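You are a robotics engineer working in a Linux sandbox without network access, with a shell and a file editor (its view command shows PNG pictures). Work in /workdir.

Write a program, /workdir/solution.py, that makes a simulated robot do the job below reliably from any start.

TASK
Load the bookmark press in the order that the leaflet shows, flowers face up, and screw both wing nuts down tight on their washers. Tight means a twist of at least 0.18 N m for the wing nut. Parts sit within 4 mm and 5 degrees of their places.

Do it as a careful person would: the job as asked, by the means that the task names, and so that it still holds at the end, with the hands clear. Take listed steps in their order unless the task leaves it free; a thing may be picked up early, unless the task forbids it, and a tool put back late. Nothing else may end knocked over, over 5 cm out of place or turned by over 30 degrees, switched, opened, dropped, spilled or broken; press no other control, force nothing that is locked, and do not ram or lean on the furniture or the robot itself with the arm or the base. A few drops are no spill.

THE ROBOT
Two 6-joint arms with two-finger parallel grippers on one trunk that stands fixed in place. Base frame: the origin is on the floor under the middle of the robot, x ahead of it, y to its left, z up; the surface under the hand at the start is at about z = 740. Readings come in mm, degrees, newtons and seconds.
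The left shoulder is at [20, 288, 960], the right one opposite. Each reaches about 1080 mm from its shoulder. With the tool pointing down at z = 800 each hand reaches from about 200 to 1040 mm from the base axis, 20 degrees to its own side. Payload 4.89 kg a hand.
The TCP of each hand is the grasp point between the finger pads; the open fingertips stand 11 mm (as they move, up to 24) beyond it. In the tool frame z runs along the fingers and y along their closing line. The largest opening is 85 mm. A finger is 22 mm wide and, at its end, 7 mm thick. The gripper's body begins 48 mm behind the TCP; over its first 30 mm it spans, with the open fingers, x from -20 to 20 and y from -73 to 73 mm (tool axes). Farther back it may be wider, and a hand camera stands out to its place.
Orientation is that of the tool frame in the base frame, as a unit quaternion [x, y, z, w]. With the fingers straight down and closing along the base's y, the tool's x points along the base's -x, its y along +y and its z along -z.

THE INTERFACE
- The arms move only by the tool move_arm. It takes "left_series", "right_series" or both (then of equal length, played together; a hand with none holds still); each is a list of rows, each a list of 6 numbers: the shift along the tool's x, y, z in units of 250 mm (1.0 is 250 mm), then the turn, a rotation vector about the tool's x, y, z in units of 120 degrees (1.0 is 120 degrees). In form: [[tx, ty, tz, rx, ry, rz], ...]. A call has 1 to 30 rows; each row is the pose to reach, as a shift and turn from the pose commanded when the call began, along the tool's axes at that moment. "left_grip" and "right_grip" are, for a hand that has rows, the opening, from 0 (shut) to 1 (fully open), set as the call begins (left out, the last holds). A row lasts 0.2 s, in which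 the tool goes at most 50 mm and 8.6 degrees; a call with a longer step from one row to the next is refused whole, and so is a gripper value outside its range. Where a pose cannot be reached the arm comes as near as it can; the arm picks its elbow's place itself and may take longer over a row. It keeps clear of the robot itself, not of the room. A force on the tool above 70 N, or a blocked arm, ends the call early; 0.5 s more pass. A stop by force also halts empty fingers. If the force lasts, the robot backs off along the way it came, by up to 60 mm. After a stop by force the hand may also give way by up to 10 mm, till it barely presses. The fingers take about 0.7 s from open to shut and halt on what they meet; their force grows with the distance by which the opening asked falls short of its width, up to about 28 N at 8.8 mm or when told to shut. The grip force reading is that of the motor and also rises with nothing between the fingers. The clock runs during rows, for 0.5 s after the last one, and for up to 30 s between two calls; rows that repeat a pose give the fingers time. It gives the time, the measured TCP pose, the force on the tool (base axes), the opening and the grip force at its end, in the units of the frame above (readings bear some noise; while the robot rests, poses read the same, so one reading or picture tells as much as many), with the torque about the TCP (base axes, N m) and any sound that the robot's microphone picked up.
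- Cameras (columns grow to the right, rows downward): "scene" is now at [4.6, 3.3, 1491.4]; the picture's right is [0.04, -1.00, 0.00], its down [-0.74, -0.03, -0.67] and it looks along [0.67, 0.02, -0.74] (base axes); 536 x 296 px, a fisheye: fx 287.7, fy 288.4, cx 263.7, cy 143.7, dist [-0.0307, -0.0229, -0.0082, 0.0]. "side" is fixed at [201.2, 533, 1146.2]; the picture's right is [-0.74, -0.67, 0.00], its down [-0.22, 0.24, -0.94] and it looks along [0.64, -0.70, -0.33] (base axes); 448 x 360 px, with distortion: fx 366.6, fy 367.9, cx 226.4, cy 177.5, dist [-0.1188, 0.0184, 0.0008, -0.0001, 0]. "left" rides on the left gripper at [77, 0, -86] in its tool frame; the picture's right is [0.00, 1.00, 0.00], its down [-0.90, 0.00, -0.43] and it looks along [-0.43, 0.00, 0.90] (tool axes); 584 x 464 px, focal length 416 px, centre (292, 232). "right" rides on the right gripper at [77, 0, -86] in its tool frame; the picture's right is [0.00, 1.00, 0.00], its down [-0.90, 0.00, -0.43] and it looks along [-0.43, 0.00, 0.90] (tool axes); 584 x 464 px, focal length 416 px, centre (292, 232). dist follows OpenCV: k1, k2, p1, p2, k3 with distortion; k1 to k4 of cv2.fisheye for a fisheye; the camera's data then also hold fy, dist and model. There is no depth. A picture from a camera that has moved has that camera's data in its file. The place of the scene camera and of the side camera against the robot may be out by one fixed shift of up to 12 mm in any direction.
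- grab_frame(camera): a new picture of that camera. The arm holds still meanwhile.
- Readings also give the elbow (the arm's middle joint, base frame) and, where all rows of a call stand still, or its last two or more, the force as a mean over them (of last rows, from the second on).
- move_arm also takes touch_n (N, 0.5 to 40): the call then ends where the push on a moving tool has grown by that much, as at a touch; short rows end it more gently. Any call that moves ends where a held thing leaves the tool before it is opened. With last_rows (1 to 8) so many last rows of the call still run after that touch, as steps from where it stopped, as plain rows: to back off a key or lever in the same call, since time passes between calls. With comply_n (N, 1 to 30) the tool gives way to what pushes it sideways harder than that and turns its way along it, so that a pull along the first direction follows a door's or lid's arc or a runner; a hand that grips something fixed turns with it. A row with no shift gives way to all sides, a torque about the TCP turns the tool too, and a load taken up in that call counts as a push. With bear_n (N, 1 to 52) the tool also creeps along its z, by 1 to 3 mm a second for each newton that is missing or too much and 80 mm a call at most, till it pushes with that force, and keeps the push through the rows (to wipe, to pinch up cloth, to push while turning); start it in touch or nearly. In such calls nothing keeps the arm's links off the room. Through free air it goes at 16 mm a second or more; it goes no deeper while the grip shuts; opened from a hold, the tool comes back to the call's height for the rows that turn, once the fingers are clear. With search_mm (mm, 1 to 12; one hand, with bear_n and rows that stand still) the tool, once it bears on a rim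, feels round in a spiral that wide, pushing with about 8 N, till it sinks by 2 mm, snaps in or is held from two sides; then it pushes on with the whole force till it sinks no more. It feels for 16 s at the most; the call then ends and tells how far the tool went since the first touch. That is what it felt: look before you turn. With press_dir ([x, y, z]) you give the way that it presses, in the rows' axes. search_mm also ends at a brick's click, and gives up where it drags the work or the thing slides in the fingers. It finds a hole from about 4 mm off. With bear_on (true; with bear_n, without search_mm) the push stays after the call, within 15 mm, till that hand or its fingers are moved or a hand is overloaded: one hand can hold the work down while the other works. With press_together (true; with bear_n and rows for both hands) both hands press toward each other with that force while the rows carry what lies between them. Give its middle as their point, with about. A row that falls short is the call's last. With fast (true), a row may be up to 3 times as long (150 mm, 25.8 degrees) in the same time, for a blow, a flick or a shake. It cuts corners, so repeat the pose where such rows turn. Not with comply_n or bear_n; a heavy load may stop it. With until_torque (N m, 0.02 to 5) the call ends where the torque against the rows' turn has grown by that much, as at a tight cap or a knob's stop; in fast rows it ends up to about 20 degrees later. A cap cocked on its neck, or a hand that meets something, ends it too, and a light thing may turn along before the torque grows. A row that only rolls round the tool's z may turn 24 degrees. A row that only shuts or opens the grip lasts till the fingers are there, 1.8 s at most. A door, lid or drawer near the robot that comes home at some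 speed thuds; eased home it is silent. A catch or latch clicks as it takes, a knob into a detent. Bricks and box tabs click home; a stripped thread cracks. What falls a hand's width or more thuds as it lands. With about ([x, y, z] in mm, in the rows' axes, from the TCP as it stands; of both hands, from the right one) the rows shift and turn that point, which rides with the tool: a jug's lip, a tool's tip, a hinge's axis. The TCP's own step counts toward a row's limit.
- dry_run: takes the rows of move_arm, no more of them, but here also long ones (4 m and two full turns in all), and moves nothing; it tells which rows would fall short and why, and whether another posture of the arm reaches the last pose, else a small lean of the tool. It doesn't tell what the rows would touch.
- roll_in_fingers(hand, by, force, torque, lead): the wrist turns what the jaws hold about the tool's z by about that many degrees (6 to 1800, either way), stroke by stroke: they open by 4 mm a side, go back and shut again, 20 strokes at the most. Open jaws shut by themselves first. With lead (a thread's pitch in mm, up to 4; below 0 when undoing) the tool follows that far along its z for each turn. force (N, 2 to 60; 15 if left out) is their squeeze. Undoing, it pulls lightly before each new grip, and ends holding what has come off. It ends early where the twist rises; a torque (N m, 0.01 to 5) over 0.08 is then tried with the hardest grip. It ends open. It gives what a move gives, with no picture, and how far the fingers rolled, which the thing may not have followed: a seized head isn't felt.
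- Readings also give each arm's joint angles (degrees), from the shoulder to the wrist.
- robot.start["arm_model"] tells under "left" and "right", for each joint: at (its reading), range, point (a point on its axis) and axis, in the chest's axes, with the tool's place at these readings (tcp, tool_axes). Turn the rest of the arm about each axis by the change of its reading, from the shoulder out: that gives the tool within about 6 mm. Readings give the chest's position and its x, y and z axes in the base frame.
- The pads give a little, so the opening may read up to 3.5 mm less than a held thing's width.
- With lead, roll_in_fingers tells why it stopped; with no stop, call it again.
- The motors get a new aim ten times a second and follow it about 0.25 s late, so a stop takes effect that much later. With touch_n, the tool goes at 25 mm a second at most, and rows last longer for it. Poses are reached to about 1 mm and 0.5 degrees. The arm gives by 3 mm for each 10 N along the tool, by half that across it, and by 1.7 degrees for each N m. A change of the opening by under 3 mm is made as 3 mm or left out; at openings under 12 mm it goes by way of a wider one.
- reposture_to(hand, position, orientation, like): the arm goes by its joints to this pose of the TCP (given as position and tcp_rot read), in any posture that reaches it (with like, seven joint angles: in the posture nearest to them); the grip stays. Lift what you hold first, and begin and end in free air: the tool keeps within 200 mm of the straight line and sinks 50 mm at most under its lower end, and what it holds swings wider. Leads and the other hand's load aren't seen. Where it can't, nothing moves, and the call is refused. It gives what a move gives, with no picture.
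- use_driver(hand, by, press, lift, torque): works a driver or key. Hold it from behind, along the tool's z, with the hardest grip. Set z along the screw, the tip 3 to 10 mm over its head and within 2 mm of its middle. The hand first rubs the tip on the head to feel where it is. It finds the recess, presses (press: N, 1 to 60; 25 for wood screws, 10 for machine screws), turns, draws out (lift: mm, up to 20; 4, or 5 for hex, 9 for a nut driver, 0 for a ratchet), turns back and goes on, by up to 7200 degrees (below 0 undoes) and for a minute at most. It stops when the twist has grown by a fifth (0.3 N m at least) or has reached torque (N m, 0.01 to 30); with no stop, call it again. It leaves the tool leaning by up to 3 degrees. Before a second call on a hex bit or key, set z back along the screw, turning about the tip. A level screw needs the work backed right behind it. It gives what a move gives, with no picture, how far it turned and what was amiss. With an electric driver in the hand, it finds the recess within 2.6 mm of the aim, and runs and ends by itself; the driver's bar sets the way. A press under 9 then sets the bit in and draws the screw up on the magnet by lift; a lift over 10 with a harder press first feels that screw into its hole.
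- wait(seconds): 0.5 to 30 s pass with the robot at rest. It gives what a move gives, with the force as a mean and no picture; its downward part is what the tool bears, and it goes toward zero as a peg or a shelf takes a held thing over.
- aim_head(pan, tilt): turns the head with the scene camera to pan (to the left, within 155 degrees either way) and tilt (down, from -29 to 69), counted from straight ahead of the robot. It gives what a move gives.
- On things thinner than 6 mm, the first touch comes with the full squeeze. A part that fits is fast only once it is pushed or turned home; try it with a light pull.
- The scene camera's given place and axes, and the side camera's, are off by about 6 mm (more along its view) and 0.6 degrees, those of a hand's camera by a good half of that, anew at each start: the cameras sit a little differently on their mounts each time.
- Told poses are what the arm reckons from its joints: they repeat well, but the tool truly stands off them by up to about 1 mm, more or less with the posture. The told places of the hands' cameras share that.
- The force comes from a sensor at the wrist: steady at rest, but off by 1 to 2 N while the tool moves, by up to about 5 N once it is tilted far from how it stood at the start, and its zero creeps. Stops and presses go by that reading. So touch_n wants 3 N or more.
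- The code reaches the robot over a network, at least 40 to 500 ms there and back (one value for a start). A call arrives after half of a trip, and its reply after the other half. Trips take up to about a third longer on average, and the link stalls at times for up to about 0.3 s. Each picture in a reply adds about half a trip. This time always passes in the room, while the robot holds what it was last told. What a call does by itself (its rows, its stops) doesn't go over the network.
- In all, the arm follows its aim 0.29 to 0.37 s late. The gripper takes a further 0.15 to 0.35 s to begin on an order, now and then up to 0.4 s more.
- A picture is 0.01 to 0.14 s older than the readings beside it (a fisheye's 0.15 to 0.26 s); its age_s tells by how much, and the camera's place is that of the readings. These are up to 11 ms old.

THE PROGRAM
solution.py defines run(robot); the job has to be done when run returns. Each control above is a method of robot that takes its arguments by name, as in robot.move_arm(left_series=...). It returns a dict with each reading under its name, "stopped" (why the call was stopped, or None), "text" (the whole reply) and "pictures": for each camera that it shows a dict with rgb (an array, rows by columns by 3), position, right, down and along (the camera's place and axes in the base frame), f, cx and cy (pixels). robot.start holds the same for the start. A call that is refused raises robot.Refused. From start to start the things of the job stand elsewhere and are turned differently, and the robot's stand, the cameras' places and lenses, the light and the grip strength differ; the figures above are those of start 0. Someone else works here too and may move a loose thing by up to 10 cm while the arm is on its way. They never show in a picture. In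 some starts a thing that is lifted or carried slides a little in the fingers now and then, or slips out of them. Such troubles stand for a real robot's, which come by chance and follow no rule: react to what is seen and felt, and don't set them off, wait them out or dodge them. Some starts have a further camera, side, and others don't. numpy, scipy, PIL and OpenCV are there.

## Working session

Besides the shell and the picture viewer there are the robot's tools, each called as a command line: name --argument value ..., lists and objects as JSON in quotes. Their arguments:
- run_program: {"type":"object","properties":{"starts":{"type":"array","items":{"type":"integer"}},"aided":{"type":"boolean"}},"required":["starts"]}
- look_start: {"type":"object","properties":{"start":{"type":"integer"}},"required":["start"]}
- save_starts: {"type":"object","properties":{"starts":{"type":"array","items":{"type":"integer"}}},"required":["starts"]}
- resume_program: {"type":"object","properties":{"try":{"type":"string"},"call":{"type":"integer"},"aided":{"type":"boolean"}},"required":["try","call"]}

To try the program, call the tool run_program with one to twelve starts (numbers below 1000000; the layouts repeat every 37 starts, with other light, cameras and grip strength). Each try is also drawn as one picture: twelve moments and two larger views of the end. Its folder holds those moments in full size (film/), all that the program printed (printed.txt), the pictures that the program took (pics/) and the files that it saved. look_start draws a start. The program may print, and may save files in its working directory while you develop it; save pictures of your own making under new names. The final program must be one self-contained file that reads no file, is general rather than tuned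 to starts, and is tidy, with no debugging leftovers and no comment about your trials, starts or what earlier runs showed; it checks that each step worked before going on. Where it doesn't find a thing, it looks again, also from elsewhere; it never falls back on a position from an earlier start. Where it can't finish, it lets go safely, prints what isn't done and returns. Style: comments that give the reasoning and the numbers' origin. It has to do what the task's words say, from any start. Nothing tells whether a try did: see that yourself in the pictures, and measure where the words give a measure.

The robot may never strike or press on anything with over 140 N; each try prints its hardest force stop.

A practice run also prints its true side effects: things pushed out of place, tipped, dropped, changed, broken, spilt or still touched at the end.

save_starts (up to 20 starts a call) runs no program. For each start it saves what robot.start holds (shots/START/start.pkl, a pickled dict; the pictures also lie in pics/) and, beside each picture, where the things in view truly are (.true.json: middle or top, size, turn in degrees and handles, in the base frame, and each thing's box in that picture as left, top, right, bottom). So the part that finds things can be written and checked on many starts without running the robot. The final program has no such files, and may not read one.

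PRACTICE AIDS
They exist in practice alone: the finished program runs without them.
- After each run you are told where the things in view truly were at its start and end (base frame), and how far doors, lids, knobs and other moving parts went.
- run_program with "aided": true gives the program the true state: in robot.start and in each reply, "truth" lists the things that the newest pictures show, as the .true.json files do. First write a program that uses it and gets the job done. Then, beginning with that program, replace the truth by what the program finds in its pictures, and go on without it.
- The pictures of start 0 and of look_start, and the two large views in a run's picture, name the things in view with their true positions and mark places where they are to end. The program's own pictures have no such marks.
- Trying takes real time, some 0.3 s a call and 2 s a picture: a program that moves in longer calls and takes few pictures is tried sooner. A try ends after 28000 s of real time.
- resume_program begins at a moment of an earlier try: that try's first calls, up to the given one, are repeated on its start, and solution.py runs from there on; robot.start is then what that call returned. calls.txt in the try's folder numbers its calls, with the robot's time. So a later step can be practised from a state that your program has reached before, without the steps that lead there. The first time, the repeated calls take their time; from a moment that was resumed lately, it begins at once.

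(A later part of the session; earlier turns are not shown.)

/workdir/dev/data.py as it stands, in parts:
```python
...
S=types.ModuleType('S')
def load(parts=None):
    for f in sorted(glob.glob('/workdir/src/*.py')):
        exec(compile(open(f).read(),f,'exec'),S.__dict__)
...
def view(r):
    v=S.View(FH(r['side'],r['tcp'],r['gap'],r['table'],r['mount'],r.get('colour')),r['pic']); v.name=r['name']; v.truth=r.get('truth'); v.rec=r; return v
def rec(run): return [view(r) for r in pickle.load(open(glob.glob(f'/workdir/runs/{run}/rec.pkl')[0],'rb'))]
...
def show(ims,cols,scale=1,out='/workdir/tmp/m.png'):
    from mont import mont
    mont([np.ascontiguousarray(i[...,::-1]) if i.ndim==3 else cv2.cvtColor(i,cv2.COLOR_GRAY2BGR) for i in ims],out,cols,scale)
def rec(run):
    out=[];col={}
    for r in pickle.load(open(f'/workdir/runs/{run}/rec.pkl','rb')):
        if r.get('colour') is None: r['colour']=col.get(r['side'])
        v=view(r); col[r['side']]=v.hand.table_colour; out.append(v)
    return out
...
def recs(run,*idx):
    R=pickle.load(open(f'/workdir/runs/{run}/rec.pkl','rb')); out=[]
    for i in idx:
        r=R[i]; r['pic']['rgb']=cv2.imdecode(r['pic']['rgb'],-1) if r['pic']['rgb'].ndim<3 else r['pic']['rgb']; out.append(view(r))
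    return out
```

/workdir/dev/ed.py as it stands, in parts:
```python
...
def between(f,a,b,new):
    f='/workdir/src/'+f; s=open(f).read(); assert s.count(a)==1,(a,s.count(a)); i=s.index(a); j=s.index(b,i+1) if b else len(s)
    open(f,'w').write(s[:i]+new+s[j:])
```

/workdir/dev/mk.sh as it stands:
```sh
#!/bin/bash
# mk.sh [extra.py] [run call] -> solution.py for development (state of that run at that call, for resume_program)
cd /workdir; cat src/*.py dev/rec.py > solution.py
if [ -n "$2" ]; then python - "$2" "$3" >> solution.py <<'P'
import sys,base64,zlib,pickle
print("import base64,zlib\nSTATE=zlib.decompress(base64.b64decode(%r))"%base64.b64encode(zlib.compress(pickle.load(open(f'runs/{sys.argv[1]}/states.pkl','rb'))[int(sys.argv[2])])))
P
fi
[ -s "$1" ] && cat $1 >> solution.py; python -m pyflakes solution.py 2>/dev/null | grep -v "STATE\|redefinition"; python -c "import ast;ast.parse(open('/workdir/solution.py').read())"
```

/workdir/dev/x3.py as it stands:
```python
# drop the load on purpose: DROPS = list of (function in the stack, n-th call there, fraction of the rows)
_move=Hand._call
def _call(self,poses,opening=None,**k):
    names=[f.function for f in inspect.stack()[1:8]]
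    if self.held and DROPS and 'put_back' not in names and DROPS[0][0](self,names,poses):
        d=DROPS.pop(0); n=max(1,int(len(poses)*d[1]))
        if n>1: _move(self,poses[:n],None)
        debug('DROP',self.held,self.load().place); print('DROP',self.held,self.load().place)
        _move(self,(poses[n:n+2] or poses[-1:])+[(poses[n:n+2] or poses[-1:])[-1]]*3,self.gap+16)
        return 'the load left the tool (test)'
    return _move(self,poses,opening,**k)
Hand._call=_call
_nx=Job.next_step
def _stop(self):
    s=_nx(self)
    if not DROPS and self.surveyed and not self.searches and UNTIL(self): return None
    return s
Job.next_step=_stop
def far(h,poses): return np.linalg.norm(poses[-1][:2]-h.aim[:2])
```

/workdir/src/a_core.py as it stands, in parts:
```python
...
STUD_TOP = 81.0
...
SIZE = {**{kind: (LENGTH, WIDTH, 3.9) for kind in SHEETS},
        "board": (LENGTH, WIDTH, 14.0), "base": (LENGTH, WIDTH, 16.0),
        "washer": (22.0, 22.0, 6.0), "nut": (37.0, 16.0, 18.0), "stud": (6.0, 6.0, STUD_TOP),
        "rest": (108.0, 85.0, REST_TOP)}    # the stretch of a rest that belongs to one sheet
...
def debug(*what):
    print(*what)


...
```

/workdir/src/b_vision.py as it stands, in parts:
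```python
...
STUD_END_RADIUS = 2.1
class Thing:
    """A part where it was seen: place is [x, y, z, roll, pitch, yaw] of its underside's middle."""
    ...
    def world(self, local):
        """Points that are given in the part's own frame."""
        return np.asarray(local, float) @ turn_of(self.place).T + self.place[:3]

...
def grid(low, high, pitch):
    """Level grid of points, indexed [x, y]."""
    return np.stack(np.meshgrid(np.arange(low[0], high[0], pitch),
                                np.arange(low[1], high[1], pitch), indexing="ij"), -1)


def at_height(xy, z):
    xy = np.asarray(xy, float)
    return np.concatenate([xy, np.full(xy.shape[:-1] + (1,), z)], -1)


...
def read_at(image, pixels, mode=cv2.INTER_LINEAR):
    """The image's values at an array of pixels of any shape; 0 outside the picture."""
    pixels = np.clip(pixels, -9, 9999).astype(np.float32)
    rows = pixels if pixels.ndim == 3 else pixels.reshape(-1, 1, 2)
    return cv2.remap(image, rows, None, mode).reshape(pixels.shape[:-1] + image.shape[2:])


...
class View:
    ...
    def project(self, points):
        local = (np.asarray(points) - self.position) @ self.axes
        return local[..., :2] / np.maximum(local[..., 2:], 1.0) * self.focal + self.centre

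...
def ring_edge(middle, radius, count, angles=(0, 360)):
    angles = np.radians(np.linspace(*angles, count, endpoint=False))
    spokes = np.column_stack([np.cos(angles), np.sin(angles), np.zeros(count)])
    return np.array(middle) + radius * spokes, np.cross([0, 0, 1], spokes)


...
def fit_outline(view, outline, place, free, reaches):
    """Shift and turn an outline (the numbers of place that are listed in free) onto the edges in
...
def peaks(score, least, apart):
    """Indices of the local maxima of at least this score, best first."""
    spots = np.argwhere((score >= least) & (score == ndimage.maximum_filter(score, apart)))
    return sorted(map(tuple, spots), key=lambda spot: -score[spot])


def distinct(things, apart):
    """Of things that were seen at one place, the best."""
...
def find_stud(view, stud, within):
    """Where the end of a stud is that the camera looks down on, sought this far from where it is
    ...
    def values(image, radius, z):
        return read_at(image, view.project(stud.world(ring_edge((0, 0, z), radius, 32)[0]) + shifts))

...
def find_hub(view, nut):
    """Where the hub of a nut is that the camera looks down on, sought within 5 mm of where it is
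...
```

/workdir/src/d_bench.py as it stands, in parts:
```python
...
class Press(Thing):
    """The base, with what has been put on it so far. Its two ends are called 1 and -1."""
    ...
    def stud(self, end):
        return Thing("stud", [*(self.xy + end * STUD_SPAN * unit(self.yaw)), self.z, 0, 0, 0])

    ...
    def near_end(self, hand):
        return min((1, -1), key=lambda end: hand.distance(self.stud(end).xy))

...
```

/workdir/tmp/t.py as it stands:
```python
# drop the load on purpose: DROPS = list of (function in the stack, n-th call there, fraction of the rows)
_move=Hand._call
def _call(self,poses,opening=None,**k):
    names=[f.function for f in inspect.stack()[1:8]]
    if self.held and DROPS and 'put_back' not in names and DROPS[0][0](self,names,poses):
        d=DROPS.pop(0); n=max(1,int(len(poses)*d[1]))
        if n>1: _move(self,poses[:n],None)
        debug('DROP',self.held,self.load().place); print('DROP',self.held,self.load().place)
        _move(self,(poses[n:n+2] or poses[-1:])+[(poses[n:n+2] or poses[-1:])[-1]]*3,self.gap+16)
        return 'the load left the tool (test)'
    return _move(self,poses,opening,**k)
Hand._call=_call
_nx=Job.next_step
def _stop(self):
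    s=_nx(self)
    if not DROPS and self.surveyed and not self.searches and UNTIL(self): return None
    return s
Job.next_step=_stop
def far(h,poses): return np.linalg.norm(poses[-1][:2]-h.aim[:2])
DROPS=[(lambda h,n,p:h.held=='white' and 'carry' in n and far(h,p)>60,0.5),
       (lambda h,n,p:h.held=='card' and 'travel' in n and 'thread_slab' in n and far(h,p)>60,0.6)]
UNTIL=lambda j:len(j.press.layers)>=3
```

```bash
cd /workdir && grep -v "refit\|>> view\|settle" runs/022_start0/log.txt | awk '/DROP/{f=1} f' | grep -v "^   t=" | cut -c1-170 | grep -v "look_around" | head -150
```

```text
   >> DROP white [799.85 130.02 762.6    0.16   0.    89.11]
#15 reach<carry<thread_slab move_arm {'left_series': '5 rows to [-19.6, -32.3, -0.1, -0.0, 0.0, -0.9]', 'left_grip': 0.82}
   >> STEP 15 look over the table
#16 grip<let_go<survey move_arm {'left_series': '6 rows to [0.0, 0.0, 0.0, 0.0, 0.0, 0.0]', 'left_grip': 0.0}
#17 grip<let_go<survey move_arm {'left_series': '6 rows to [0.0, 0.0, 0.0, 0.0, 0.0, 0.0]', 'left_grip': 0.16}
#18 let_go<survey move_arm {'left_series': '8 rows to [0.0, 0.0, -89.2, 0.0, 0.0, 0.0]'}
#19 travel<retrieve<survey move_arm {'left_series': '6 rows to [45.7, -0.1, -87.6, 0.0, 0.0, -0.1]', 'left_grip': 1.0}
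#20 retrieve<survey grab_frame {'camera': 'left'}
#21 travel<retrieve<survey move_arm {'left_series': '13 rows to [-37.1, -44.3, -0.2, -0.0, -0.0, -80.0]', 'left_grip': 1.0}
#22 retrieve<survey grab_frame {'camera': 'left'}
#23 travel<retrieve<survey move_arm {'left_series': '14 rows to [-37.1, -44.3, -0.1, 0.1, 0.0, -80.0]', 'left_grip': 1.0}
#24 retrieve<survey grab_frame {'camera': 'left'}
   >> fallen [786.65 121.94 754.34   6.65  -0.04  88.83] [0.94]
#25 travel<retrieve<survey move_arm {'left_series': '23 rows to [-65.9, -27.0, 87.5, 1.5, 9.4, 160.9]', 'left_grip': 0.78}
#26 feel<retrieve<survey move_arm {'left_series': '27 rows to [0.2, 0.1, 100.0, -0.0, 0.1, 0.0]', 'touch_n': 3.5}
#27 grip<retrieve<survey move_arm {'left_series': '6 rows to [-0.0, -0.0, -0.4, 0.0, 0.0, 0.0]', 'left_grip': 0.0}
#28 reach<carry<put_down move_arm {'left_series': '2 rows to [-0.0, -1.1, -9.3, 0.0, 0.0, 0.0]'}
#29 reach<carry<put_down move_arm {'left_series': '4 rows to [35.4, 56.4, -6.7, -6.6, 0.0, 1.2]'}
#30 feel<put_down<put_back move_arm {'left_series': '7 rows to [-0.0, -0.1, 14.3, 0.1, -0.0, -0.0]', 'touch_n': 3.5}
#31 grip<release<put_down move_arm {'left_series': '6 rows to [0.0, 0.0, 0.0, 0.0, 0.0, 0.0]', 'left_grip': 0.78}
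#32 release<put_down<put_back move_arm {'left_series': '4 rows to [0.0, 0.1, -24.0, 0.0, 0.0, 0.0]'}
#41 travel<park<use move_arm {'left_series': '6 rows to [150.2, 99.9, -1.8, -0.0, -0.0, -0.0]'}
   >> stock [767.77 -80.29 739.8    0.     0.   -90.1 ] base [('white', 846, 155), ('pink', 739, -324), ('blue', 908, -336), ('green', 673, 166), ('card', 929, 151), ('ca
   >> STEP 49 put on layer 1 (white)
#50 travel<park<use move_arm {'right_series': '6 rows to [150.2, -60.0, -0.6, 0.0, 0.0, 0.0]'}
#51 travel<look_at_press<load_layer move_arm {'left_series': '15 rows to [-227.7, -312.7, 149.1, -0.0, 0.0, 90.1]', 'left_grip': 1.0}
#52 look_at_press<load_layer grab_frame {'camera': 'left'}
   >> top base (1.5111724317400785, ('base', False))
   >> stud [0.  0.4] [0.07 0.42] [1.   0.55] 1.05
   >> far [ 0.12 -0.34  0.    0.    0.    0.  ] [1. 1. 1.] [1.   1.   0.75]
#53 travel<look_at<load_layer move_arm {'left_series': '10 rows to [254.5, 79.2, -6.7, 0.0, -0.0, 2.5]', 'left_grip': 1.0}
#54 look_at<load_layer grab_frame {'camera': 'left'}
#55 travel<pick<load_layer move_arm {'left_series': '8 rows to [-16.0, -0.1, 86.7, -0.0, 0.0, 0.1]', 'left_grip': 0.78}
#56 pick<load_layer grab_frame {'camera': 'left'}
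#57 feel<pick<load_layer move_arm {'left_series': '8 rows to [0.0, 0.0, 23.9, 0.0, 0.0, 0.1]', 'touch_n': 3.5}
#59 grip<pick<load_layer move_arm {'left_series': '6 rows to [0.0, 0.0, 0.0, 0.0, 0.0, 0.0]', 'left_grip': 0.0}
   >> pick left white [846.39 155.64 748.8    0.     0.    87.47] miss [ 0.01 -0.14  0.2  -0.23 -0.16  0.  ] gap 54.1
#60 reach<carry<thread_slab move_arm {'left_series': '2 rows to [-0.0, -0.0, -10.4, 0.0, 0.0, 0.0]'}
#61 reach<carry<thread_slab move_arm {'left_series': '2 rows to [-8.1, -12.8, -0.1, 0.0, -0.0, -0.5]'}
#62 reach<carry<thread_slab move_arm {'left_series': '2 rows to [-0.2, 0.0, -4.0, -0.0, 0.0, -0.0]'}
#63 reach<carry<thread_slab move_arm {'left_series': '5 rows to [-39.8, -64.0, 0.1, 0.1, -0.0, -2.2]'}
#64 thread_slab<load_layer move_arm {'left_series': '3 rows to [-0.1, -0.3, -72.4, 0.0, 0.0, 0.0]'}
#65 travel<thread_slab<load_layer move_arm {'left_series': '7 rows to [-191.0, 0.2, 10.1, -0.1, 0.1, -0.0]'}
#71 thread_slab<load_layer grab_frame {'camera': 'left'}
   >> stud [0.  0.4] [-0.01  0.3 ] [0.93 0.9 ] 1.03
#74 feel<thread_slab<load_layer move_arm {'left_series': '9 rows to [0.0, 0.0, 12.9, -0.2, -0.2, -0.0]', 'touch_n': 3.5}
#75 thread_slab<load_layer grab_frame {'camera': 'left'}
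   >> in False 0.18850140403840657 [ 0.1  -0.06  0.39]
#76 feel<lower<load_layer move_arm {'left_series': '13 rows to [-0.4, 0.2, 53.3, 0.0, 0.0, 0.0]', 'touch_n': 3.5}
   >> lower [ 0.05 -0.25 -0.38  0.    0.22  0.26] [-0.06  0.39  0.18]
#77 grip<release<load_layer move_arm {'left_series': '6 rows to [0.0, 0.0, 0.0, 0.0, 0.0, 0.0]', 'left_grip': 0.8}
#78 release<load_layer move_arm {'left_series': '4 rows to [0.2, -0.1, -24.0, 0.0, 0.0, 0.0]'}
   >> STEP 78 put on layer 2 (card)
#79 travel<look_at_press<load_layer move_arm {'left_series': '7 rows to [-1.2, -0.6, -69.1, -0.1, -0.5, -0.3]', 'left_grip': 1.0}
#80 look_at_press<load_layer grab_frame {'camera': 'left'}
   >> top white (1.5132510155224281, ('white', True))
   >> stud [-0.2  0.2] [-0.25  0.12] [0.64 0.75] 0.74
   >> far [ 0.24 -0.26  0.    0.    0.    0.  ] [1. 1. 1.] [1.   0.94 0.6 ]
#81 travel<look_at<load_layer move_arm {'left_series': '10 rows to [259.6, -7.8, -6.1, -0.1, 0.0, 2.4]', 'left_grip': 1.0}
#82 look_at<load_layer grab_frame {'camera': 'left'}
#83 travel<pick<load_layer move_arm {'left_series': '8 rows to [-15.9, -0.1, 85.6, 0.0, 0.0, -0.0]', 'left_grip': 0.78}
#84 pick<load_layer grab_frame {'camera': 'left'}
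#85 feel<pick<load_layer move_arm {'left_series': '9 rows to [0.2, 0.1, 24.0, 0.0, 0.1, -0.0]', 'touch_n': 3.5}
#91 grip<pick<load_layer move_arm {'left_series': '6 rows to [0.0, 0.0, 0.0, 0.0, 0.0, 0.0]', 'left_grip': 0.0}
   >> pick left card [759.13 161.63 748.8    0.     0.    87.57] miss [ 0.17 -0.23  0.4   0.16 -0.   -0.16] gap 54.1
#92 reach<carry<thread_slab move_arm {'left_series': '2 rows to [-0.0, -0.0, -10.3, 0.0, 0.0, 0.0]'}
#93 reach<carry<thread_slab move_arm {'left_series': '4 rows to [-50.0, 10.5, -0.0, -0.0, 0.0, -2.3]'}
#94 thread_slab<load_layer move_arm {'left_series': '3 rows to [-0.2, -0.1, -77.1, 0.0, 0.0, 0.0]'}
#95 travel<thread_slab<load_layer move_arm {'left_series': '4 rows to [-152.6, 0.1, 8.4, -0.0, -0.0, -0.0]'}
   >> DROP card [767.67 -40.25 828.     0.08  -0.08  89.84]
#96 travel<thread_slab<load_layer move_arm {'left_series': '5 rows to [-38.5, -0.0, 2.2, -0.0, -0.0, -0.0]', 'left_grip': 0.82}
   >> STEP 96 look over the table
#97 grip<let_go<survey move_arm {'left_series': '6 rows to [0.0, 0.0, 0.0, 0.0, 0.0, 0.0]', 'left_grip': 0.0}
#98 grip<let_go<survey move_arm {'left_series': '6 rows to [0.0, 0.0, 0.0, 0.0, 0.0, 0.0]', 'left_grip': 0.16}
#99 let_go<survey move_arm {'left_series': '4 rows to [-0.0, -0.0, -26.2, 0.0, 0.0, 0.0]'}
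#100 travel<retrieve<survey move_arm {'left_series': '6 rows to [45.0, -0.1, -87.6, -0.1, 0.1, -0.1]', 'left_grip': 1.0}
#101 retrieve<survey grab_frame {'camera': 'left'}
#102 travel<retrieve<survey move_arm {'left_series': '13 rows to [-37.1, -44.3, -0.0, 0.0, 0.1, -79.9]', 'left_grip': 1.0}
#103 retrieve<survey grab_frame {'camera': 'left'}
#104 travel<retrieve<survey move_arm {'left_series': '14 rows to [-37.1, -44.2, 0.0, 0.0, 0.0, -80.0]', 'left_grip': 1.0}
#105 retrieve<survey grab_frame {'camera': 'left'}
   >> fallen [767.81 -55.14 800.31  -1.79 -24.52  88.89] [0.57]
#106 travel<retrieve<survey move_arm {'left_series': '26 rows to [-42.3, 19.4, 87.7, -34.7, 3.3, 158.1]', 'left_grip': 0.78}
#107 feel<retrieve<survey move_arm {'left_series': '17 rows to [-10.1, 16.4, 56.2, 0.0, 0.1, 0.0]', 'touch_n': 3.5}
#108 grip<retrieve<survey move_arm {'left_series': '6 rows to [-0.0, 0.0, -0.4, 0.0, 0.0, 0.0]', 'left_grip': 0.0}
#109 reach<carry<put_down move_arm {'left_series': '2 rows to [4.3, 0.3, -9.4, 0.0, 0.0, 0.0]'}
#110 reach<carry<put_down move_arm {'left_series': '2 rows to [1.8, 0.1, -4.1, 0.0, -0.0, 0.0]'}
#111 reach<carry<put_down move_arm {'left_series': '2 rows to [7.0, -0.6, 3.2, 0.1, -0.9, 0.0]'}
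#112 reach<carry<put_down move_arm {'left_series': '2 rows to [1.6, 0.1, -3.6, 0.0, 0.0, 0.0]'}
#113 reach<carry<put_down move_arm {'left_series': '2 rows to [7.1, -0.5, 3.1, 0.1, -0.8, 0.0]'}
#114 reach<carry<put_down move_arm {'left_series': '2 rows to [1.6, 0.1, -3.5, -0.1, -0.0, -0.0]'}
#115 reach<carry<put_down move_arm {'left_series': '2 rows to [7.2, -0.5, 2.9, -0.0, -0.9, -0.0]'}
#116 reach<carry<put_down move_arm {'left_series': '2 rows to [1.3, 0.1, -3.4, -0.1, 0.0, -0.0]'}
#117 reach<carry<put_down move_arm {'left_series': '2 rows to [7.1, -0.5, 2.9, 0.0, -0.8, 0.0]'}
#118 reach<carry<put_down move_arm {'left_series': '2 rows to [1.3, 0.1, -3.0, -0.0, -0.1, -0.0]'}
#119 reach<carry<put_down move_arm {'left_series': '2 rows to [7.2, -0.4, 2.9, 0.0, -0.9, 0.0]'}
#120 reach<carry<put_down move_arm {'left_series': '2 rows to [1.0, 0.1, -3.0, -0.0, -0.0, 0.0]'}
#121 reach<carry<put_down move_arm {'left_series': '2 rows to [21.7, -1.5, 7.9, 0.2, -2.5, 0.1]'}
#122 reach<carry<put_down move_arm {'left_series': '2 rows to [1.4, 0.1, -5.0, 0.1, 0.0, 0.1]'}
#123 reach<carry<put_down move_arm {'left_series': '2 rows to [14.9, -1.0, 4.7, 0.2, -1.7, 0.1]'}
#124 reach<carry<put_down move_arm {'left_series': '2 rows to [1.2, 0.1, -4.0, -0.0, -0.0, 0.0]'}
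#125 reach<carry<put_down move_arm {'left_series': '3 rows to [29.6, -2.0, 8.5, 0.2, -3.4, 0.1]'}
#126 reach<carry<put_down move_arm {'left_series': '2 rows to [0.8, 0.0, -3.2, -0.0, 0.1, -0.0]'}
#127 reach<carry<put_down move_arm {'left_series': '6 rows to [113.1, -7.8, 25.1, 0.7, -12.6, 0.2]'}
#128 feel<put_down<put_back move_arm {'left_series': '30 rows to [0.1, -0.2, 88.8, -0.0, 0.1, 0.0]', 'touch_n': 3.5}
#129 feel<put_down<put_back move_arm {'left_series': '4 rows to [-0.0, -0.1, 5.9, -0.0, 0.1, 0.0]', 'touch_n': 3.5}
#130 grip<release<put_down move_arm {'left_series': '6 rows to [0.0, 0.0, 0.0, 0.0, 0.0, 0.0]', 'left_grip': 0.78}
#131 release<put_down<put_back move_arm {'left_series': '4 rows to [-0.1, 0.0, -24.0, 0.0, 0.0, 0.0]'}
#140 travel<park<use move_arm {'left_series': '6 rows to [150.3, 99.9, -1.8, 0.0, -0.0, -0.0]'}
   >> stock [768.3  -80.09 739.8    0.     0.   -90.18] white [('pink', 739, -324), ('blue', 908, -336), ('green', 674, 166), ('card', 929, 151), ('card', 760, 160), ('ca
   >> STEP 148 put on layer 2 (card)
#149 travel<park<use move_arm {'right_series': '6 rows to [150.3, -59.9, -0.6, -0.0, 0.0, 0.1]'}
#150 travel<look_at_press<load_layer move_arm {'left_series': '15 rows to [-228.4, -312.4, 148.9, 0.0, 0.0, 90.2]', 'left_grip': 1.0}
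#151 look_at_press<load_layer grab_frame {'camera': 'left'}
   >> top white (1.5623710368289494, ('white', True))
   >> stud [0.2 0. ] [ 0.19 -0.  ] [1.  0.5] 0.79
   >> far [-0.26 -0.18  0.    0.    0.    0.  ] [1. 1. 1.] [1.   0.88 0.75]
#152 travel<look_at<load_layer move_arm {'left_series': '10 rows to [258.8, -7.6, -5.8, 0.0, 0.0, 1.9]', 'left_grip': 1.0}
#153 look_at<load_layer grab_frame {'camera': 'left'}
#154 travel<pick<load_layer move_arm {'left_series': '8 rows to [-15.7, -0.6, 85.7, 0.1, 0.0, -0.0]', 'left_grip': 0.78}
#155 pick<load_layer grab_frame {'camera': 'left'}
#156 feel<pick<load_layer move_arm {'left_series': '9 rows to [-0.0, -0.2, 24.1, -0.0, 0.0, 0.0]', 'touch_n': 3.5}
#158 grip<pick<load_layer move_arm {'left_series': '6 rows to [0.0, 0.0, 0.0, 0.0, 0.0, 0.0]', 'left_grip': 0.0}
   >> pick left card [759.82 160.58 748.8    0.     0.   -91.96] miss [ 0.18  0.12  0.2   0.02 -0.08 -0.08] gap 54.1
#159 reach<carry<thread_slab move_arm {'left_series': '2 rows to [-0.0, -0.0, -10.4, 0.0, 0.0, 0.0]'}
#160 reach<carry<thread_slab move_arm {'left_series': '4 rows to [-49.3, 10.7, 0.1, 0.0, -0.0, -1.7]'}
#161 thread_slab<load_layer move_arm {'left_series': '3 rows to [-0.1, -0.1, -76.8, 0.0, 0.0, 0.0]'}
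#162 travel<thread_slab<load_layer move_arm {'left_series': '7 rows to [-190.9, 0.1, 10.2, -0.1, -0.0, -0.0]'}
#164 thread_slab<load_layer grab_frame {'camera': 'left'}
   >> stud [-0.6  1.8] [-0.59  1.73] [0.5 0.4] 0.89
   >> STEP 164 look over the table
#165 grip<let_go<survey move_arm {'left_series': '6 rows to [0.0, 0.0, 0.0, 0.0, 0.0, 0.0]', 'left_grip': 0.0}
#166 reach<carry<put_down move_arm {'left_series': '2 rows to [-0.0, 0.0, -4.5, 0.0, 0.0, 0.0]'}
#167 reach<carry<put_down move_arm {'left_series': '11 rows to [240.3, -8.8, -0.8, 0.2, 0.1, 1.7]'}
   >> STEP 167 look over the table
#168 grip<let_go<survey move_arm {'left_series': '6 rows to [0.0, 0.0, 0.0, 0.0, 0.0, 0.0]', 'left_grip': 0.0}
#169 grip<let_go<survey move_arm {'left_series': '6 rows to [0.0, 0.0, 0.0, 0.0, 0.0, 0.0]', 'left_grip': 0.16}
#170 let_go<survey move_arm {'left_series': '4 rows to [-0.0, -0.1, -21.2, 0.0, 0.0, 0.0]'}
#171 travel<retrieve<survey move_arm {'left_series': '6 rows to [45.2, -1.6, -87.6, -0.2, -0.0, -1.8]', 'left_grip': 1.0}
#172 retrieve<survey grab_frame {'camera': 'left'}
#173 travel<retrieve<survey move_arm {'left_series': '14 rows to [-37.3, -44.2, 0.1, 0.0, 0.1, -80.0]', 'left_grip': 1.0}
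#174 retrieve<survey grab_frame {'camera': 'left'}
#175 travel<retrieve<survey move_arm {'left_series': '14 rows to [-37.0, -44.3, 0.1, 0.0, 0.0, -80.0]', 'left_grip': 1.0}
#176 retrieve<survey grab_frame {'camera': 'left'}
   >> fallen [771.31  63.13 784.66   2.43 -29.08 -93.92] [0.73]
#177 travel<retrieve<survey move_arm {'left_series': '27 rows to [-69.1, 0.1, 87.4, 40.6, -9.2, 158.5]', 'left_grip': 0.78}
#178 feel<retrieve<survey move_arm {'left_series': '23 rows to [0.1, -0.1, 81.4, 0.0, 0.0, -0.0]', 'touch_n': 3.5}
#179 grip<retrieve<survey move_arm {'left_series': '6 rows to [-0.0, 0.0, -0.4, 0.0, 0.0, 0.0]', 'left_grip': 0.0}
#180 reach<carry<put_down move_arm {'left_series': '2 rows to [-8.2, 0.6, -14.6, 0.0, 0.0, 0.0]'}
#181 reach<carry<put_down move_arm {'left_series': '5 rows to [76.6, -15.4, -43.6, 2.0, 29.1, -0.7]'}
```

View /workdir/runs/022_start0/film.png

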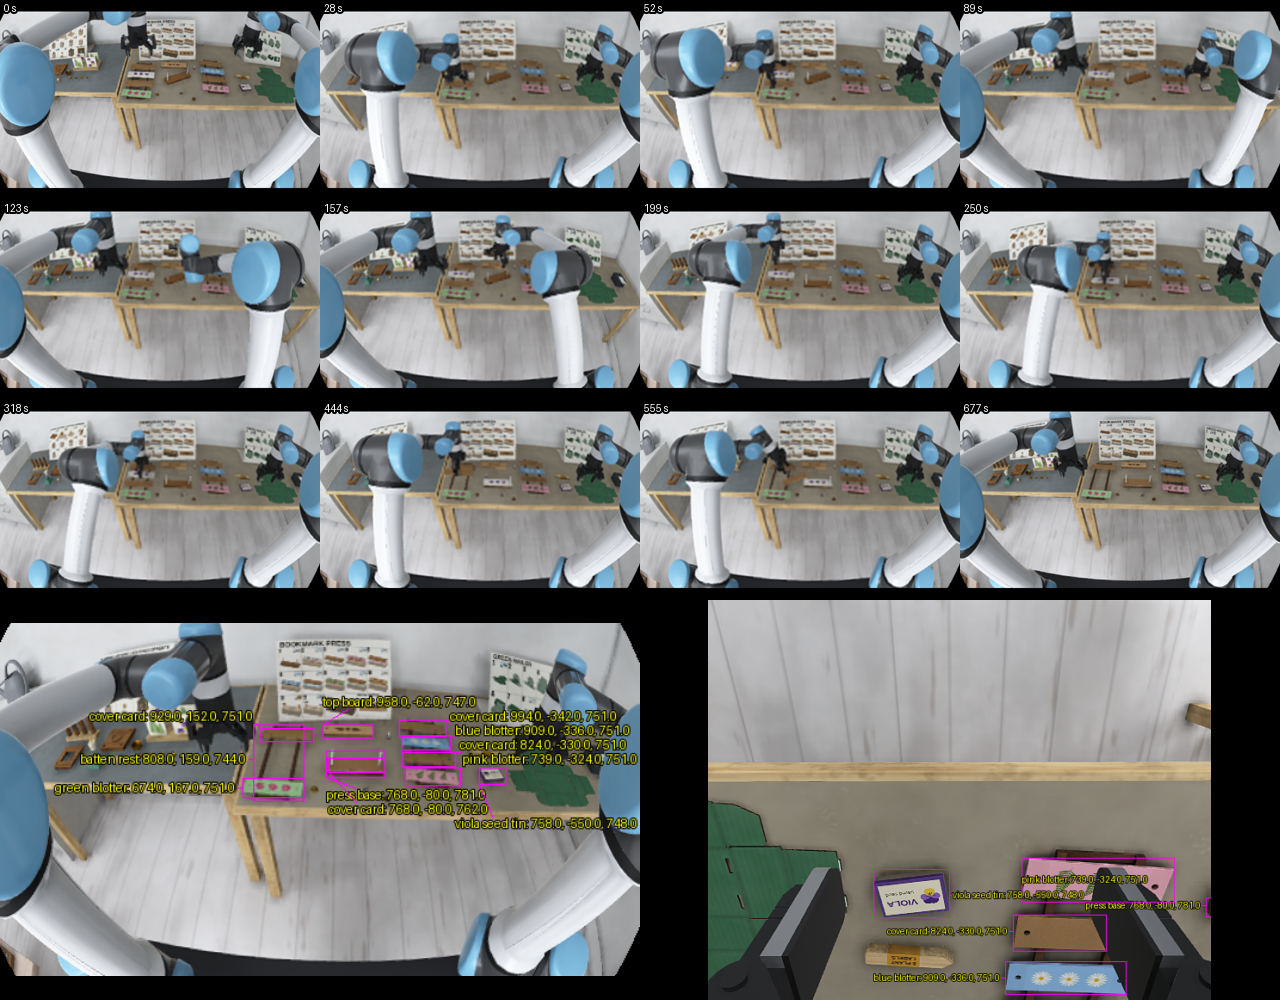

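```bash
cd /workdir && awk '/^#150/{f=1} /^#168/{f=0} f' runs/022_start0/log.txt | cut -c1-220; cat dev/data.py | head -60
```

```text
#150 travel<look_at_press<load_layer move_arm {'left_series': '15 rows to [-228.4, -312.4, 148.9, 0.0, 0.0, 90.2]', 'left_grip': 1.0}
   t=499.9 p=[768.4 -82.7 871.8 -89.8   0.    0. ] F=[0.2, 0.0, -0.5] T=[0.0, 0.02, 0.01] gap=85.1 
#151 look_at_press<load_layer grab_frame {'camera': 'left'}
   >> view 33
   >> refit white 1.5 [-0.39 -0.46  1.56  0.    0.    0.  ] [1. 1.] [1. 1.]
   >> top white (1.5623710368289494, ('white', True))
   >> stud [0.2 0. ] [ 0.19 -0.  ] [1.  0.5] 0.79
   >> far [-0.26 -0.18  0.    0.    0.    0.  ] [1. 1. 1.] [1.   0.88 0.75]
#152 travel<look_at<load_layer move_arm {'left_series': '10 rows to [258.8, -7.6, -5.8, 0.0, 0.0, 1.9]', 'left_grip': 1.0}
   t=503.4 p=[760.8 176.5 877.  -91.9   0.2  -0.1] F=[0.3, 0.0, -0.2] T=[0.0, 0.01, 0.01] gap=85.1 
#153 look_at<load_layer grab_frame {'camera': 'left'}
   >> view 34
#154 travel<pick<load_layer move_arm {'left_series': '8 rows to [-15.7, -0.6, 85.7, 0.1, 0.0, -0.0]', 'left_grip': 0.78}
   t=506.6 p=[760.5 160.7 791.8 -91.9  -0.2   0. ] F=[0.1, 0.2, 0.0] T=[-0.04, 0.01, 0.0] gap=65.9 
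#155 pick<load_layer grab_frame {'camera': 'left'}
   >> view 35
   >> refit card 1.5 [0.35 0.1  0.   0.   0.   0.  ] [0.98 0.98 1.   0.   1.   1.  ] [1.  1.  1.  1.  0.7]
#156 feel<pick<load_layer move_arm {'left_series': '9 rows to [-0.0, -0.2, 24.1, -0.0, 0.0, 0.0]', 'touch_n': 3.5}
   t=509.9 p=[759.5 160.7 767.5 -91.9  -0.2   0. ] F=[0.2, 0.0, -0.2] T=[0.0, 0.02, 0.03] gap=65.9 
#157 settle<pick<load_layer move_arm {'left_series': '4 rows to [-0.0, 0.1, 0.0, -0.0, 0.0, 0.0]'}
   t=511.6 p=[759.5 160.7 767.5 -91.9  -0.2   0. ] F=[0.3, 0.0, -0.1] T=[0.0, 0.04, 0.03] gap=65.9 
#158 grip<pick<load_layer move_arm {'left_series': '6 rows to [0.0, 0.0, 0.0, 0.0, 0.0, 0.0]', 'left_grip': 0.0}
   t=514.1 p=[760.  160.7 767.5 -91.9  -0.1  -0.1] F=[0.2, 0.1, 0.0] T=[0.0, 0.01, 0.03] gap=54.1 
   >> pick left card [759.82 160.58 748.8    0.     0.   -91.96] miss [ 0.18  0.12  0.2   0.02 -0.08 -0.08] gap 54.1
#159 reach<carry<thread_slab move_arm {'left_series': '2 rows to [-0.0, -0.0, -10.4, 0.0, 0.0, 0.0]'}
   t=515.5 p=[760.1 160.8 778.2 -91.9  -0.1  -0.1] F=[0.0, 0.3, -0.7] T=[-0.04, -0.01, -0.01] gap=54.1 
#160 reach<carry<thread_slab move_arm {'left_series': '4 rows to [-49.3, 10.7, 0.1, 0.0, -0.0, -1.7]'}
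   t=517.3 p=[769.4 110.8 777.7 -90.3  -0.2   0. ] F=[-0.1, 0.5, -0.5] T=[-0.08, -0.02, 0.0] gap=54.1 
#161 thread_slab<load_layer move_arm {'left_series': '3 rows to [-0.1, -0.1, -76.8, 0.0, 0.0, 0.0]'}
   t=518.8 p=[768.5 110.8 854.3 -90.3  -0.3   0. ] F=[0.3, 0.1, -0.3] T=[-0.02, 0.03, 0.0] gap=54.1 
#162 travel<thread_slab<load_layer move_arm {'left_series': '7 rows to [-190.9, 0.1, 10.2, -0.1, -0.0, -0.0]'}
   t=521.1 p=[767.9 -79.9 844.4 -90.2   0.2  -0.2] F=[0.8, 0.3, -0.2] T=[-0.05, 0.1, 0.01] gap=54.1 
#163 settle<thread_slab<load_layer move_arm {'left_series': '4 rows to [-0.0, 0.0, -0.0, 0.1, 0.0, 0.0]'}
   t=522.9 p=[767.8 -79.9 844.4 -90.2   0.2  -0.2] F=[0.5, 0.3, -0.2] T=[-0.06, 0.07, 0.0] gap=54.1 
#164 thread_slab<load_layer grab_frame {'camera': 'left'}
   >> view 36
   >> refit card 1.5 [ 0.05  0.33 -0.27  0.   -0.06 -0.03] [0.66 0.68 0.   0.   0.   1.  ] [0.93 1.   1.  ]
   >> stud [-0.6  1.8] [-0.59  1.73] [0.5 0.4] 0.89
   >> STEP 164 look over the table
#165 grip<let_go<survey move_arm {'left_series': '6 rows to [0.0, 0.0, 0.0, 0.0, 0.0, 0.0]', 'left_grip': 0.0}
   t=525.5 p=[767.8 -79.9 844.4 -90.2   0.2  -0.2] F=[0.7, 0.6, -0.2] T=[-0.1, 0.09, 0.0] gap=54.1 
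#166 reach<carry<put_down move_arm {'left_series': '2 rows to [-0.0, 0.0, -4.5, 0.0, 0.0, 0.0]'}
   t=526.9 p=[767.9 -80.1 848.8 -90.2   0.2  -0.2] F=[0.4, 0.6, -0.5] T=[-0.08, 0.05, -0.01] gap=54.1 
#167 reach<carry<put_down move_arm {'left_series': '11 rows to [240.3, -8.8, -0.8, 0.2, 0.1, 1.7]'}
   t=529.2 p=[762.3  88.4 849.8 -91.8  -0.2   0. ] F=[0.1, -0.3, 0.0] T=[0.06, 0.0, 0.0] gap=29.6 NOTE ['stopped in row 8 (left hand): the held thing left the tool; the commanded pose is now the measured one']
   >> STEP 167 look over the table
import sys,pickle,glob,json,types,numpy as np,cv2
np.set_printoptions(precision=2,suppress=True,linewidth=200)
S=types.ModuleType('S')
def load(parts=None):
    for f in sorted(glob.glob('/workdir/src/*.py')):
        exec(compile(open(f).read(),f,'exec'),S.__dict__)
load()
KIND={'press base':'base','cover card':'card','top board':'board','thick washer':'washer','wing nut':'nut','white blotter':'white','pink blotter':'pink','blue blotter':'blue','green blotter':'green'}
class FH:
    def __init__(s,side,tcp,gap,table=740.,mount=None,colour=None):
        s.side=side; s.position=np.array(tcp,float); s.gap=gap; s.table=table; s.mount_error=np.zeros(6) if mount is None else mount; s.table_colour=colour
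        s.root=np.array([60,420 if side=='left' else -420,960.])
def view(r):
    v=S.View(FH(r['side'],r['tcp'],r['gap'],r['table'],r['mount'],r.get('colour')),r['pic']); v.name=r['name']; v.truth=r.get('truth'); v.rec=r; return v
def rec(run): return [view(r) for r in pickle.load(open(glob.glob(f'/workdir/runs/{run}/rec.pkl')[0],'rb'))]
def alltruth(vs):
    T={(t['name'],tuple(t['centre'])):t for v in vs for t in (v.truth or []) if 'yaw' in t}
    return [(KIND[t['name']],np.array(t['centre']),t['yaw']) for t in T.values() if t['name'] in KIND]
def startviews(s):
    from truth import things
    st=pickle.load(open(f'/workdir/shots/{s}/start.pkl','rb')); out=[]
    for side in('left','right'):
        v=S.View(FH(side,st[side+'_position'],85),st['pictures'][side]); v.name='start'; v.truth=things(s); out.append(v)
    return out
RUNS=['007_start3','007_start4','008_start1','008_start5','008_start8','008_start16','008_start21','008_start34']
def show(ims,cols,scale=1,out='/workdir/tmp/m.png'):
    from mont import mont
    mont([np.ascontiguousarray(i[...,::-1]) if i.ndim==3 else cv2.cvtColor(i,cv2.COLOR_GRAY2BGR) for i in ims],out,cols,scale)
def rec(run):
    out=[];col={}
    for r in pickle.load(open(f'/workdir/runs/{run}/rec.pkl','rb')):
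        if r.get('colour') is None: r['colour']=col.get(r['side'])
        v=view(r); col[r['side']]=v.hand.table_colour; out.append(v)
    return out
def crec(run):
    M=pickle.load(open('/workdir/dev/mounts.pkl','rb')); return [view(dict(v.rec,mount=M[run,v.hand.side])) for v in rec(run)]
def ortho(v,c,yaw,z,hx,hy,p=0.2):
    g=S.grid((-hx,-hy),(hx+.01,hy+.01),p)@np.array([S.unit(yaw),S.unit(yaw+90)])+c[:2]
    return S.read_at(v.rgb,v.project(S.at_height(g,z)),cv2.INTER_CUBIC)
PAL=np.array([[90,90,90],[40,40,40],[80,30,0],[255,255,255],[255,130,200],[60,120,255],[60,220,60],[170,100,40],[240,200,120],[140,50,20],[255,220,0],[0,255,255],[0,0,0]],np.uint8)
def rec(run):
    out=[];col={}
    for r in pickle.load(open(f'/workdir/runs/{run}/rec.pkl','rb')):
        if r['pic']['rgb'].ndim<3: r['pic']['rgb']=cv2.imdecode(r['pic']['rgb'],-1)
        if r.get('colour') is None: r['colour']=col.get(r['side'])
        v=view(r); col[r['side']]=v.hand.table_colour; out.append(v)
    return out
def recs(run,*idx):
    R=pickle.load(open(f'/workdir/runs/{run}/rec.pkl','rb')); out=[]
    for i in idx:
        r=R[i]; r['pic']['rgb']=cv2.imdecode(r['pic']['rgb'],-1) if r['pic']['rgb'].ndim<3 else r['pic']['rgb']; out.append(view(r))
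    return out
```

```bash
cd /workdir/dev && python - <<'P'
from data import *
v,w=recs('022_start0',36,33)
ims=[]
for x in (v,w):
    p=S.Press(); p.place=v.rec['press'][0].copy(); st=p.stud(p.near_end(type('H',(),{'distance':lambda s,xy:-xy[1]})()))
    c=x.project(st.world([[0,0,81]]))[0]; print(c, st.xy, x.position)
    c=c.astype(int); im=x.rgb[max(0,c[1]-50):c[1]+50,c[0]-60:c[0]+60]
    ims.append(cv2.resize(im,(600,int(im.shape[0]*5)),interpolation=cv2.INTER_CUBIC))
h=min(i.shape[0] for i in ims)
show([i[:h] for i in ims],2)
P
```

```text
[294.06  43.65] [768.33  -7.09] [768.11  -4.19 929.13]
[293.32  31.01] [768.33  -7.09] [768.56  -7.23 956.74]
```

View /workdir/tmp/m.png

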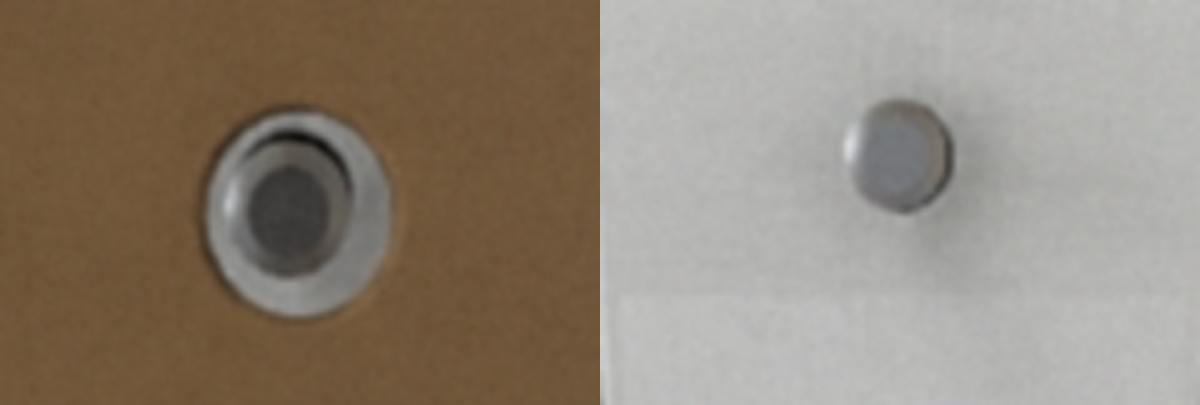

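```bash
cd /workdir/dev && ls ../runs/*/rec.pkl | wc -l && cat > studset.py <<'P'
from data import *
import os
out=[]
for f in sorted(glob.glob('/workdir/runs/0[12]*/rec.pkl')):
    run=f.split('/')[-2]
    if run<'015': continue
    R=pickle.load(open(f,'rb'))
    for i,r in enumerate(R):
        if 'press' not in r or r['name'] not in('thread_slab','look_at_press'): continue
        if r['name']=='thread_slab' and (not r['load'] or r['load'][1][2]<r['press'][0][2]+82): continue
        if any('nut' in x for x in r['press'][2].values()): continue
        out.append((run,i,r))
pickle.dump(out,open('/workdir/tmp/studs.pkl','wb')); print(len(out))
P
python studset.py && cat > studtest.py <<'P'
from data import *
S.debug=lambda *a:None
D=pickle.load(open('/workdir/tmp/studs.pkl','rb')); V=[]
for run,i,r in D:
    if r['pic']['rgb'].ndim<3: r['pic']['rgb']=cv2.imdecode(r['pic']['rgb'],-1)
    v=view(r); p=S.Press(); p.place=r['press'][0].copy(); p.place[2]=v.table
    st=min((p.stud(1),p.stud(-1)),key=lambda s:np.linalg.norm(s.xy-v.position[:2]))
    within=2.4 if r['name']=='thread_slab' else 6
    g=S.grid((-within,-within),(within+.1,within+.1),0.2); shifts=S.at_height(g,0).reshape(-1,1,3)
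    val=lambda image,radius,z:S.read_at(image,v.project(st.world(S.ring_edge((0,0,z),radius,32)[0])+shifts))
    lit=np.clip((val(v.tones,2.6,80.5)[...,0]+1.3)/0.5,0,1); score=0
    for radius,z in((3,80),(2.1,81)):
        step=val(v.contrast,radius+.3,z)-val(v.contrast,radius-.3,z); score+=(np.sqrt(np.linalg.norm(step,axis=-1))*(2*lit-1)).mean(1)
    score=score.reshape(g.shape[:2]); c=[]
    for spot in S.peaks(score,0.6*score.max(),5)[:4]:
        pl,_,found=S.fit_outline(v,S.stud_outline,st.place+[*g[spot],0,0,0,0],(0,1),(1.5,1.5))
        c.append((score[spot],found,pl[:2]-st.xy))
    V.append((run,i,r['name'],c))
    best=max(c,key=lambda x:x[0]*x[1].mean())
    if np.linalg.norm(best[2]-c[0][2])>0.3 or c[0][1].max()<0.7: print(run,i,r['name'],[(round(a,2),b.round(2).tolist(),d.round(2).tolist()) for a,b,d in c])
m=[(c[0][0]*c[0][1].mean(),max([x[0]*x[1].mean() for x in c[1:] if np.linalg.norm(x[2]-c[0][2])>.5],default=0)) for *_,c in V]
m=np.array(m); print(len(m),np.sort(m[:,1]/m[:,0])[-12:])
P
python studtest.py
```

```text
35
308
015_start4 28 look_at_press [(np.float32(0.85), [0.68, 0.45], [0.78, -1.27]), (np.float32(0.81), [0.75, 0.7], [0.63, -0.32])]
019_start1 68 look_at_press [(np.float32(0.96), [0.68, 0.45], [-0.03, 0.01]), (np.float32(0.88), [0.75, 0.4], [0.85, -0.25]), (np.float32(0.84), [0.21, 0.4], [1.49, -0.63]), (np.float32(0.64), [0.0, 0.0], [1.19, -5.48])]
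019_start11 30 look_at_press [(np.float32(0.93), [0.86, 0.45], [-1.27, -0.09]), (np.float32(0.89), [0.86, 0.9], [-0.47, -0.21])]
019_start4 48 look_at_press [(np.float32(0.91), [0.75, 0.4], [0.1, 0.7]), (np.float32(0.9), [0.64, 0.65], [-0.0, 0.05])]
021_start18 44 look_at_press [(np.float32(0.96), [0.57, 0.55], [0.55, -0.97]), (np.float32(0.92), [0.96, 0.5], [0.33, -1.36]), (np.float32(0.61), [0.0, 0.0], [3.2, -5.2])]
021_start7 43 look_at_press [(np.float32(0.95), [0.75, 0.55], [-0.17, 0.41]), (np.float32(0.92), [0.86, 1.0], [-1.0, 0.05]), (np.float32(0.57), [0.0, 0.0], [0.09, -5.0]), (np.float32(0.57), [0.0, 0.0], [0.65, -4.84])]
021_start7 63 look_at_press [(np.float32(0.88), [0.86, 0.45], [0.45, 0.31]), (np.float32(0.84), [0.82, 0.8], [-0.18, 0.53]), (np.float32(0.71), [0.36, 0.35], [0.33, -0.65]), (np.float32(0.57), [0.0, 0.0], [0.4, -5.8])]
022_start0 36 thread_slab [(np.float32(0.89), [0.5, 0.4], [-0.59, 1.73]), (np.float32(0.85), [0.86, 0.75], [-0.7, 0.45]), (np.float32(0.82), [0.5, 0.3], [-1.39, -0.63]), (np.float32(0.81), [0.21, 0.45], [-2.04, -1.28])]
022_start0 48 look_at_press [(np.float32(0.77), [0.79, 0.5], [-0.12, 0.16]), (np.float32(0.72), [0.79, 0.8], [-0.88, 0.14]), (np.float32(0.47), [0.0, 0.0], [-1.0, 6.0]), (np.float32(0.47), [0.0, 0.0], [0.8, 6.0])]
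308 [0.7  0.73 0.74 0.74 0.93 1.11 1.16 1.19 1.23 1.29 1.38 1.71]
```

```bash
cd /workdir && python - <<'P'
import sys; sys.path.insert(0,'dev')
from ed import *
between('b_vision.py','def find_stud(','def find_hub(','''def find_stud(view, stud, within):
    """Where the end of a stud is that the camera looks down on, sought this far from where it is
    thought to be; None if it doesn't show."""
    shifts = at_height(grid((-within, -within), (within + 0.1, within + 0.1), 0.2), 0)

    def values(image, radius, z):
        ring = stud.world(ring_edge((0, 0, z), radius, 32)[0])
        return read_at(image, view.project(ring + shifts.reshape(-1, 1, 3)))

    # The hole far below looks just as wide as the stud's end, but it is black and the chamfer isn't.
    lit = np.clip((values(view.tones, 2.6, STUD_TOP - 0.5)[..., 0] + 1.3) / 0.5, 0, 1)
    score = 0
    for radius, z in ((SIZE["stud"][0] / 2, STUD_TOP - 1), (STUD_END_RADIUS, STUD_TOP)):
        step = values(view.contrast, radius + 0.3, z) - values(view.contrast, radius - 0.3, z)
        # The root lets a faint edge all round count for more than a strong piece of one.
        score += (np.sqrt(np.linalg.norm(step, axis=-1)) * (2 * lit - 1)).mean(1)
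    score, ends = score.reshape(shifts.shape[:2]), []
    for spot in peaks(score, 0.6 * score.max(), 5)[:4]:
        start = stud.place + np.append(shifts[spot], [0, 0, 0])
        place, _, found = fit_outline(view, stud_outline, start, (0, 1), (1.5, 1.5))
        debug("stud", (place - stud.place)[:2], found, round(score[spot], 2))
        if found.max() > 0.55:
            ends.append(Thing("stud", place, score[spot] * found.mean()))
    return distinct(ends, 0)[0].xy if ends else None


''')
P
cat dev/x3.py > tmp/t.py; cat >> tmp/t.py <<'P'
DROPS=[(lambda h,n,p:h.held=='board' and 'travel' in n and 'thread_slab' in n and far(h,p)>60,0.45),
       (lambda h,n,p:h.held=='washer' and 'carry' in n and 'start_on_stud' in n and h.aim[2]>815 and far(h,p)>8,0.3),
       (lambda h,n,p:h.held=='washer' and 'settle' in n and 'start_on_stud' in n,0.1),
       (lambda h,n,p:h.held=='nut' and 'carry' in n and 'start_on_stud' in n and h.aim[2]>800 and far(h,p)>5,0.3),
       (lambda h,n,p:h.held=='nut' and 'settle' in n and 'start_on_stud' in n,0.1)]
UNTIL=lambda j:False
P
dev/mk.sh tmp/t.py 016_start0 367
```

```text
(no output)
```

resume_program --try "016_start0" --call 367 --aided true

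```text
start 0: the program ran to its end; ended at 1063 s after 143 calls; force stops 0; side effects: none; picture: runs/023_start0/film.png
truly, at the start (base frame, mm): press base middle [827.0, -82.0, 781.0], turned -63.0 degrees; white blotter middle [847.0, 157.0, 751.0], turned -92.0 degrees; cover card middle [931.0, 152.0, 751.0], turned -94.0 degrees; pink blotter middle [739.0, -324.0, 751.0], turned -95.0 degrees; cover card middle [824.0, -330.0, 751.0], turned -93.0 degrees; blue blotter middle [909.0, -336.0, 751.0], turned -93.0 degrees; cover card middle [994.0, -342.0, 751.0], turned -95.0 degrees; green blotter middle [677.0, 167.0, 751.0], turned -94.0 degrees; cover card middle [762.0, 162.0, 751.0], turned -92.0 degrees; top board middle [958.0, -62.0, 747.0], turned -91.0 degrees; thick washer middle [677.0, 44.0, 743.0], turned 7.0 degrees; thick washer middle [649.0, -171.0, 743.0], turned 60.0 degrees; wing nut middle [695.0, -102.0, 749.0], turned -49.0 degrees; wing nut middle [933.0, -206.0, 749.0], turned 165.0 degrees; batten rest middle [809.0, 159.0, 744.0], turned -93.0 degrees; viola seed tin middle [758.0, -550.0, 748.0], turned -82.0 degrees
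truly, at the end (base frame, mm): press base middle [768.0, -80.0, 781.0], turned -90.0 degrees; white blotter middle [768.0, -80.0, 758.0], turned -90.0 degrees; cover card middle [766.0, -79.0, 770.0], turned -90.0 degrees; pink blotter middle [768.0, -79.0, 766.0], turned -90.0 degrees; cover card middle [820.0, -98.0, 752.0], turned -90.0 degrees; blue blotter middle [909.0, -336.0, 751.0], turned -93.0 degrees; cover card middle [994.0, -342.0, 751.0], turned -95.0 degrees; green blotter middle [767.0, -80.0, 774.0], turned -90.0 degrees; cover card middle [767.0, -81.0, 762.0], turned -90.0 degrees; top board middle [958.0, -62.0, 747.0], turned -91.0 degrees; thick washer middle [677.0, 44.0, 743.0], turned 7.0 degrees; thick washer middle [649.0, -171.0, 743.0], turned 60.0 degrees; wing nut middle [677.0, -104.0, 749.0], turned -49.0 degrees; viola seed tin middle [758.0, -550.0, 748.0], turned -82.0 degrees; green mailer left inner wall middle [748.0, -669.0, 741.0], turned to 0.0 degrees (shut 90.0, open 0.0); batten rest middle [809.0, 159.0, 744.0], turned -93.0 degrees
truly, parts that move: green mailer left inner wall turns from 90 (shut) to 0 (open) degrees: 0 at the start, 0 to 0 on the way, 0 at the end
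While trying to put on layer 9 (board): the press doesn't show where it was, with the card on top
While trying to put on layer 8 (card): the press doesn't show where it was, with the green on top
While trying to put on layer 8 (card): the press doesn't show where it was, with the green on top
While trying to put on layer 8 (card): the press doesn't show where it was, with the green on top
While trying to put on layer 8 (card): the press doesn't show where it was, with the green on top
While trying to put on layer 8 (card): the press doesn't show where it was, with the green on top
While trying to put on layer 8 (card): the press doesn't show where it was, with the green on top
While trying to put on layer 8 (card): the press doesn't show where it was, with the green on top
Not done: put on card, put on board, put on a washer, put on a wing nut, tighten it, put on a washer, put on a wing nut, tighten it
end green {1: [], -1: []}
```

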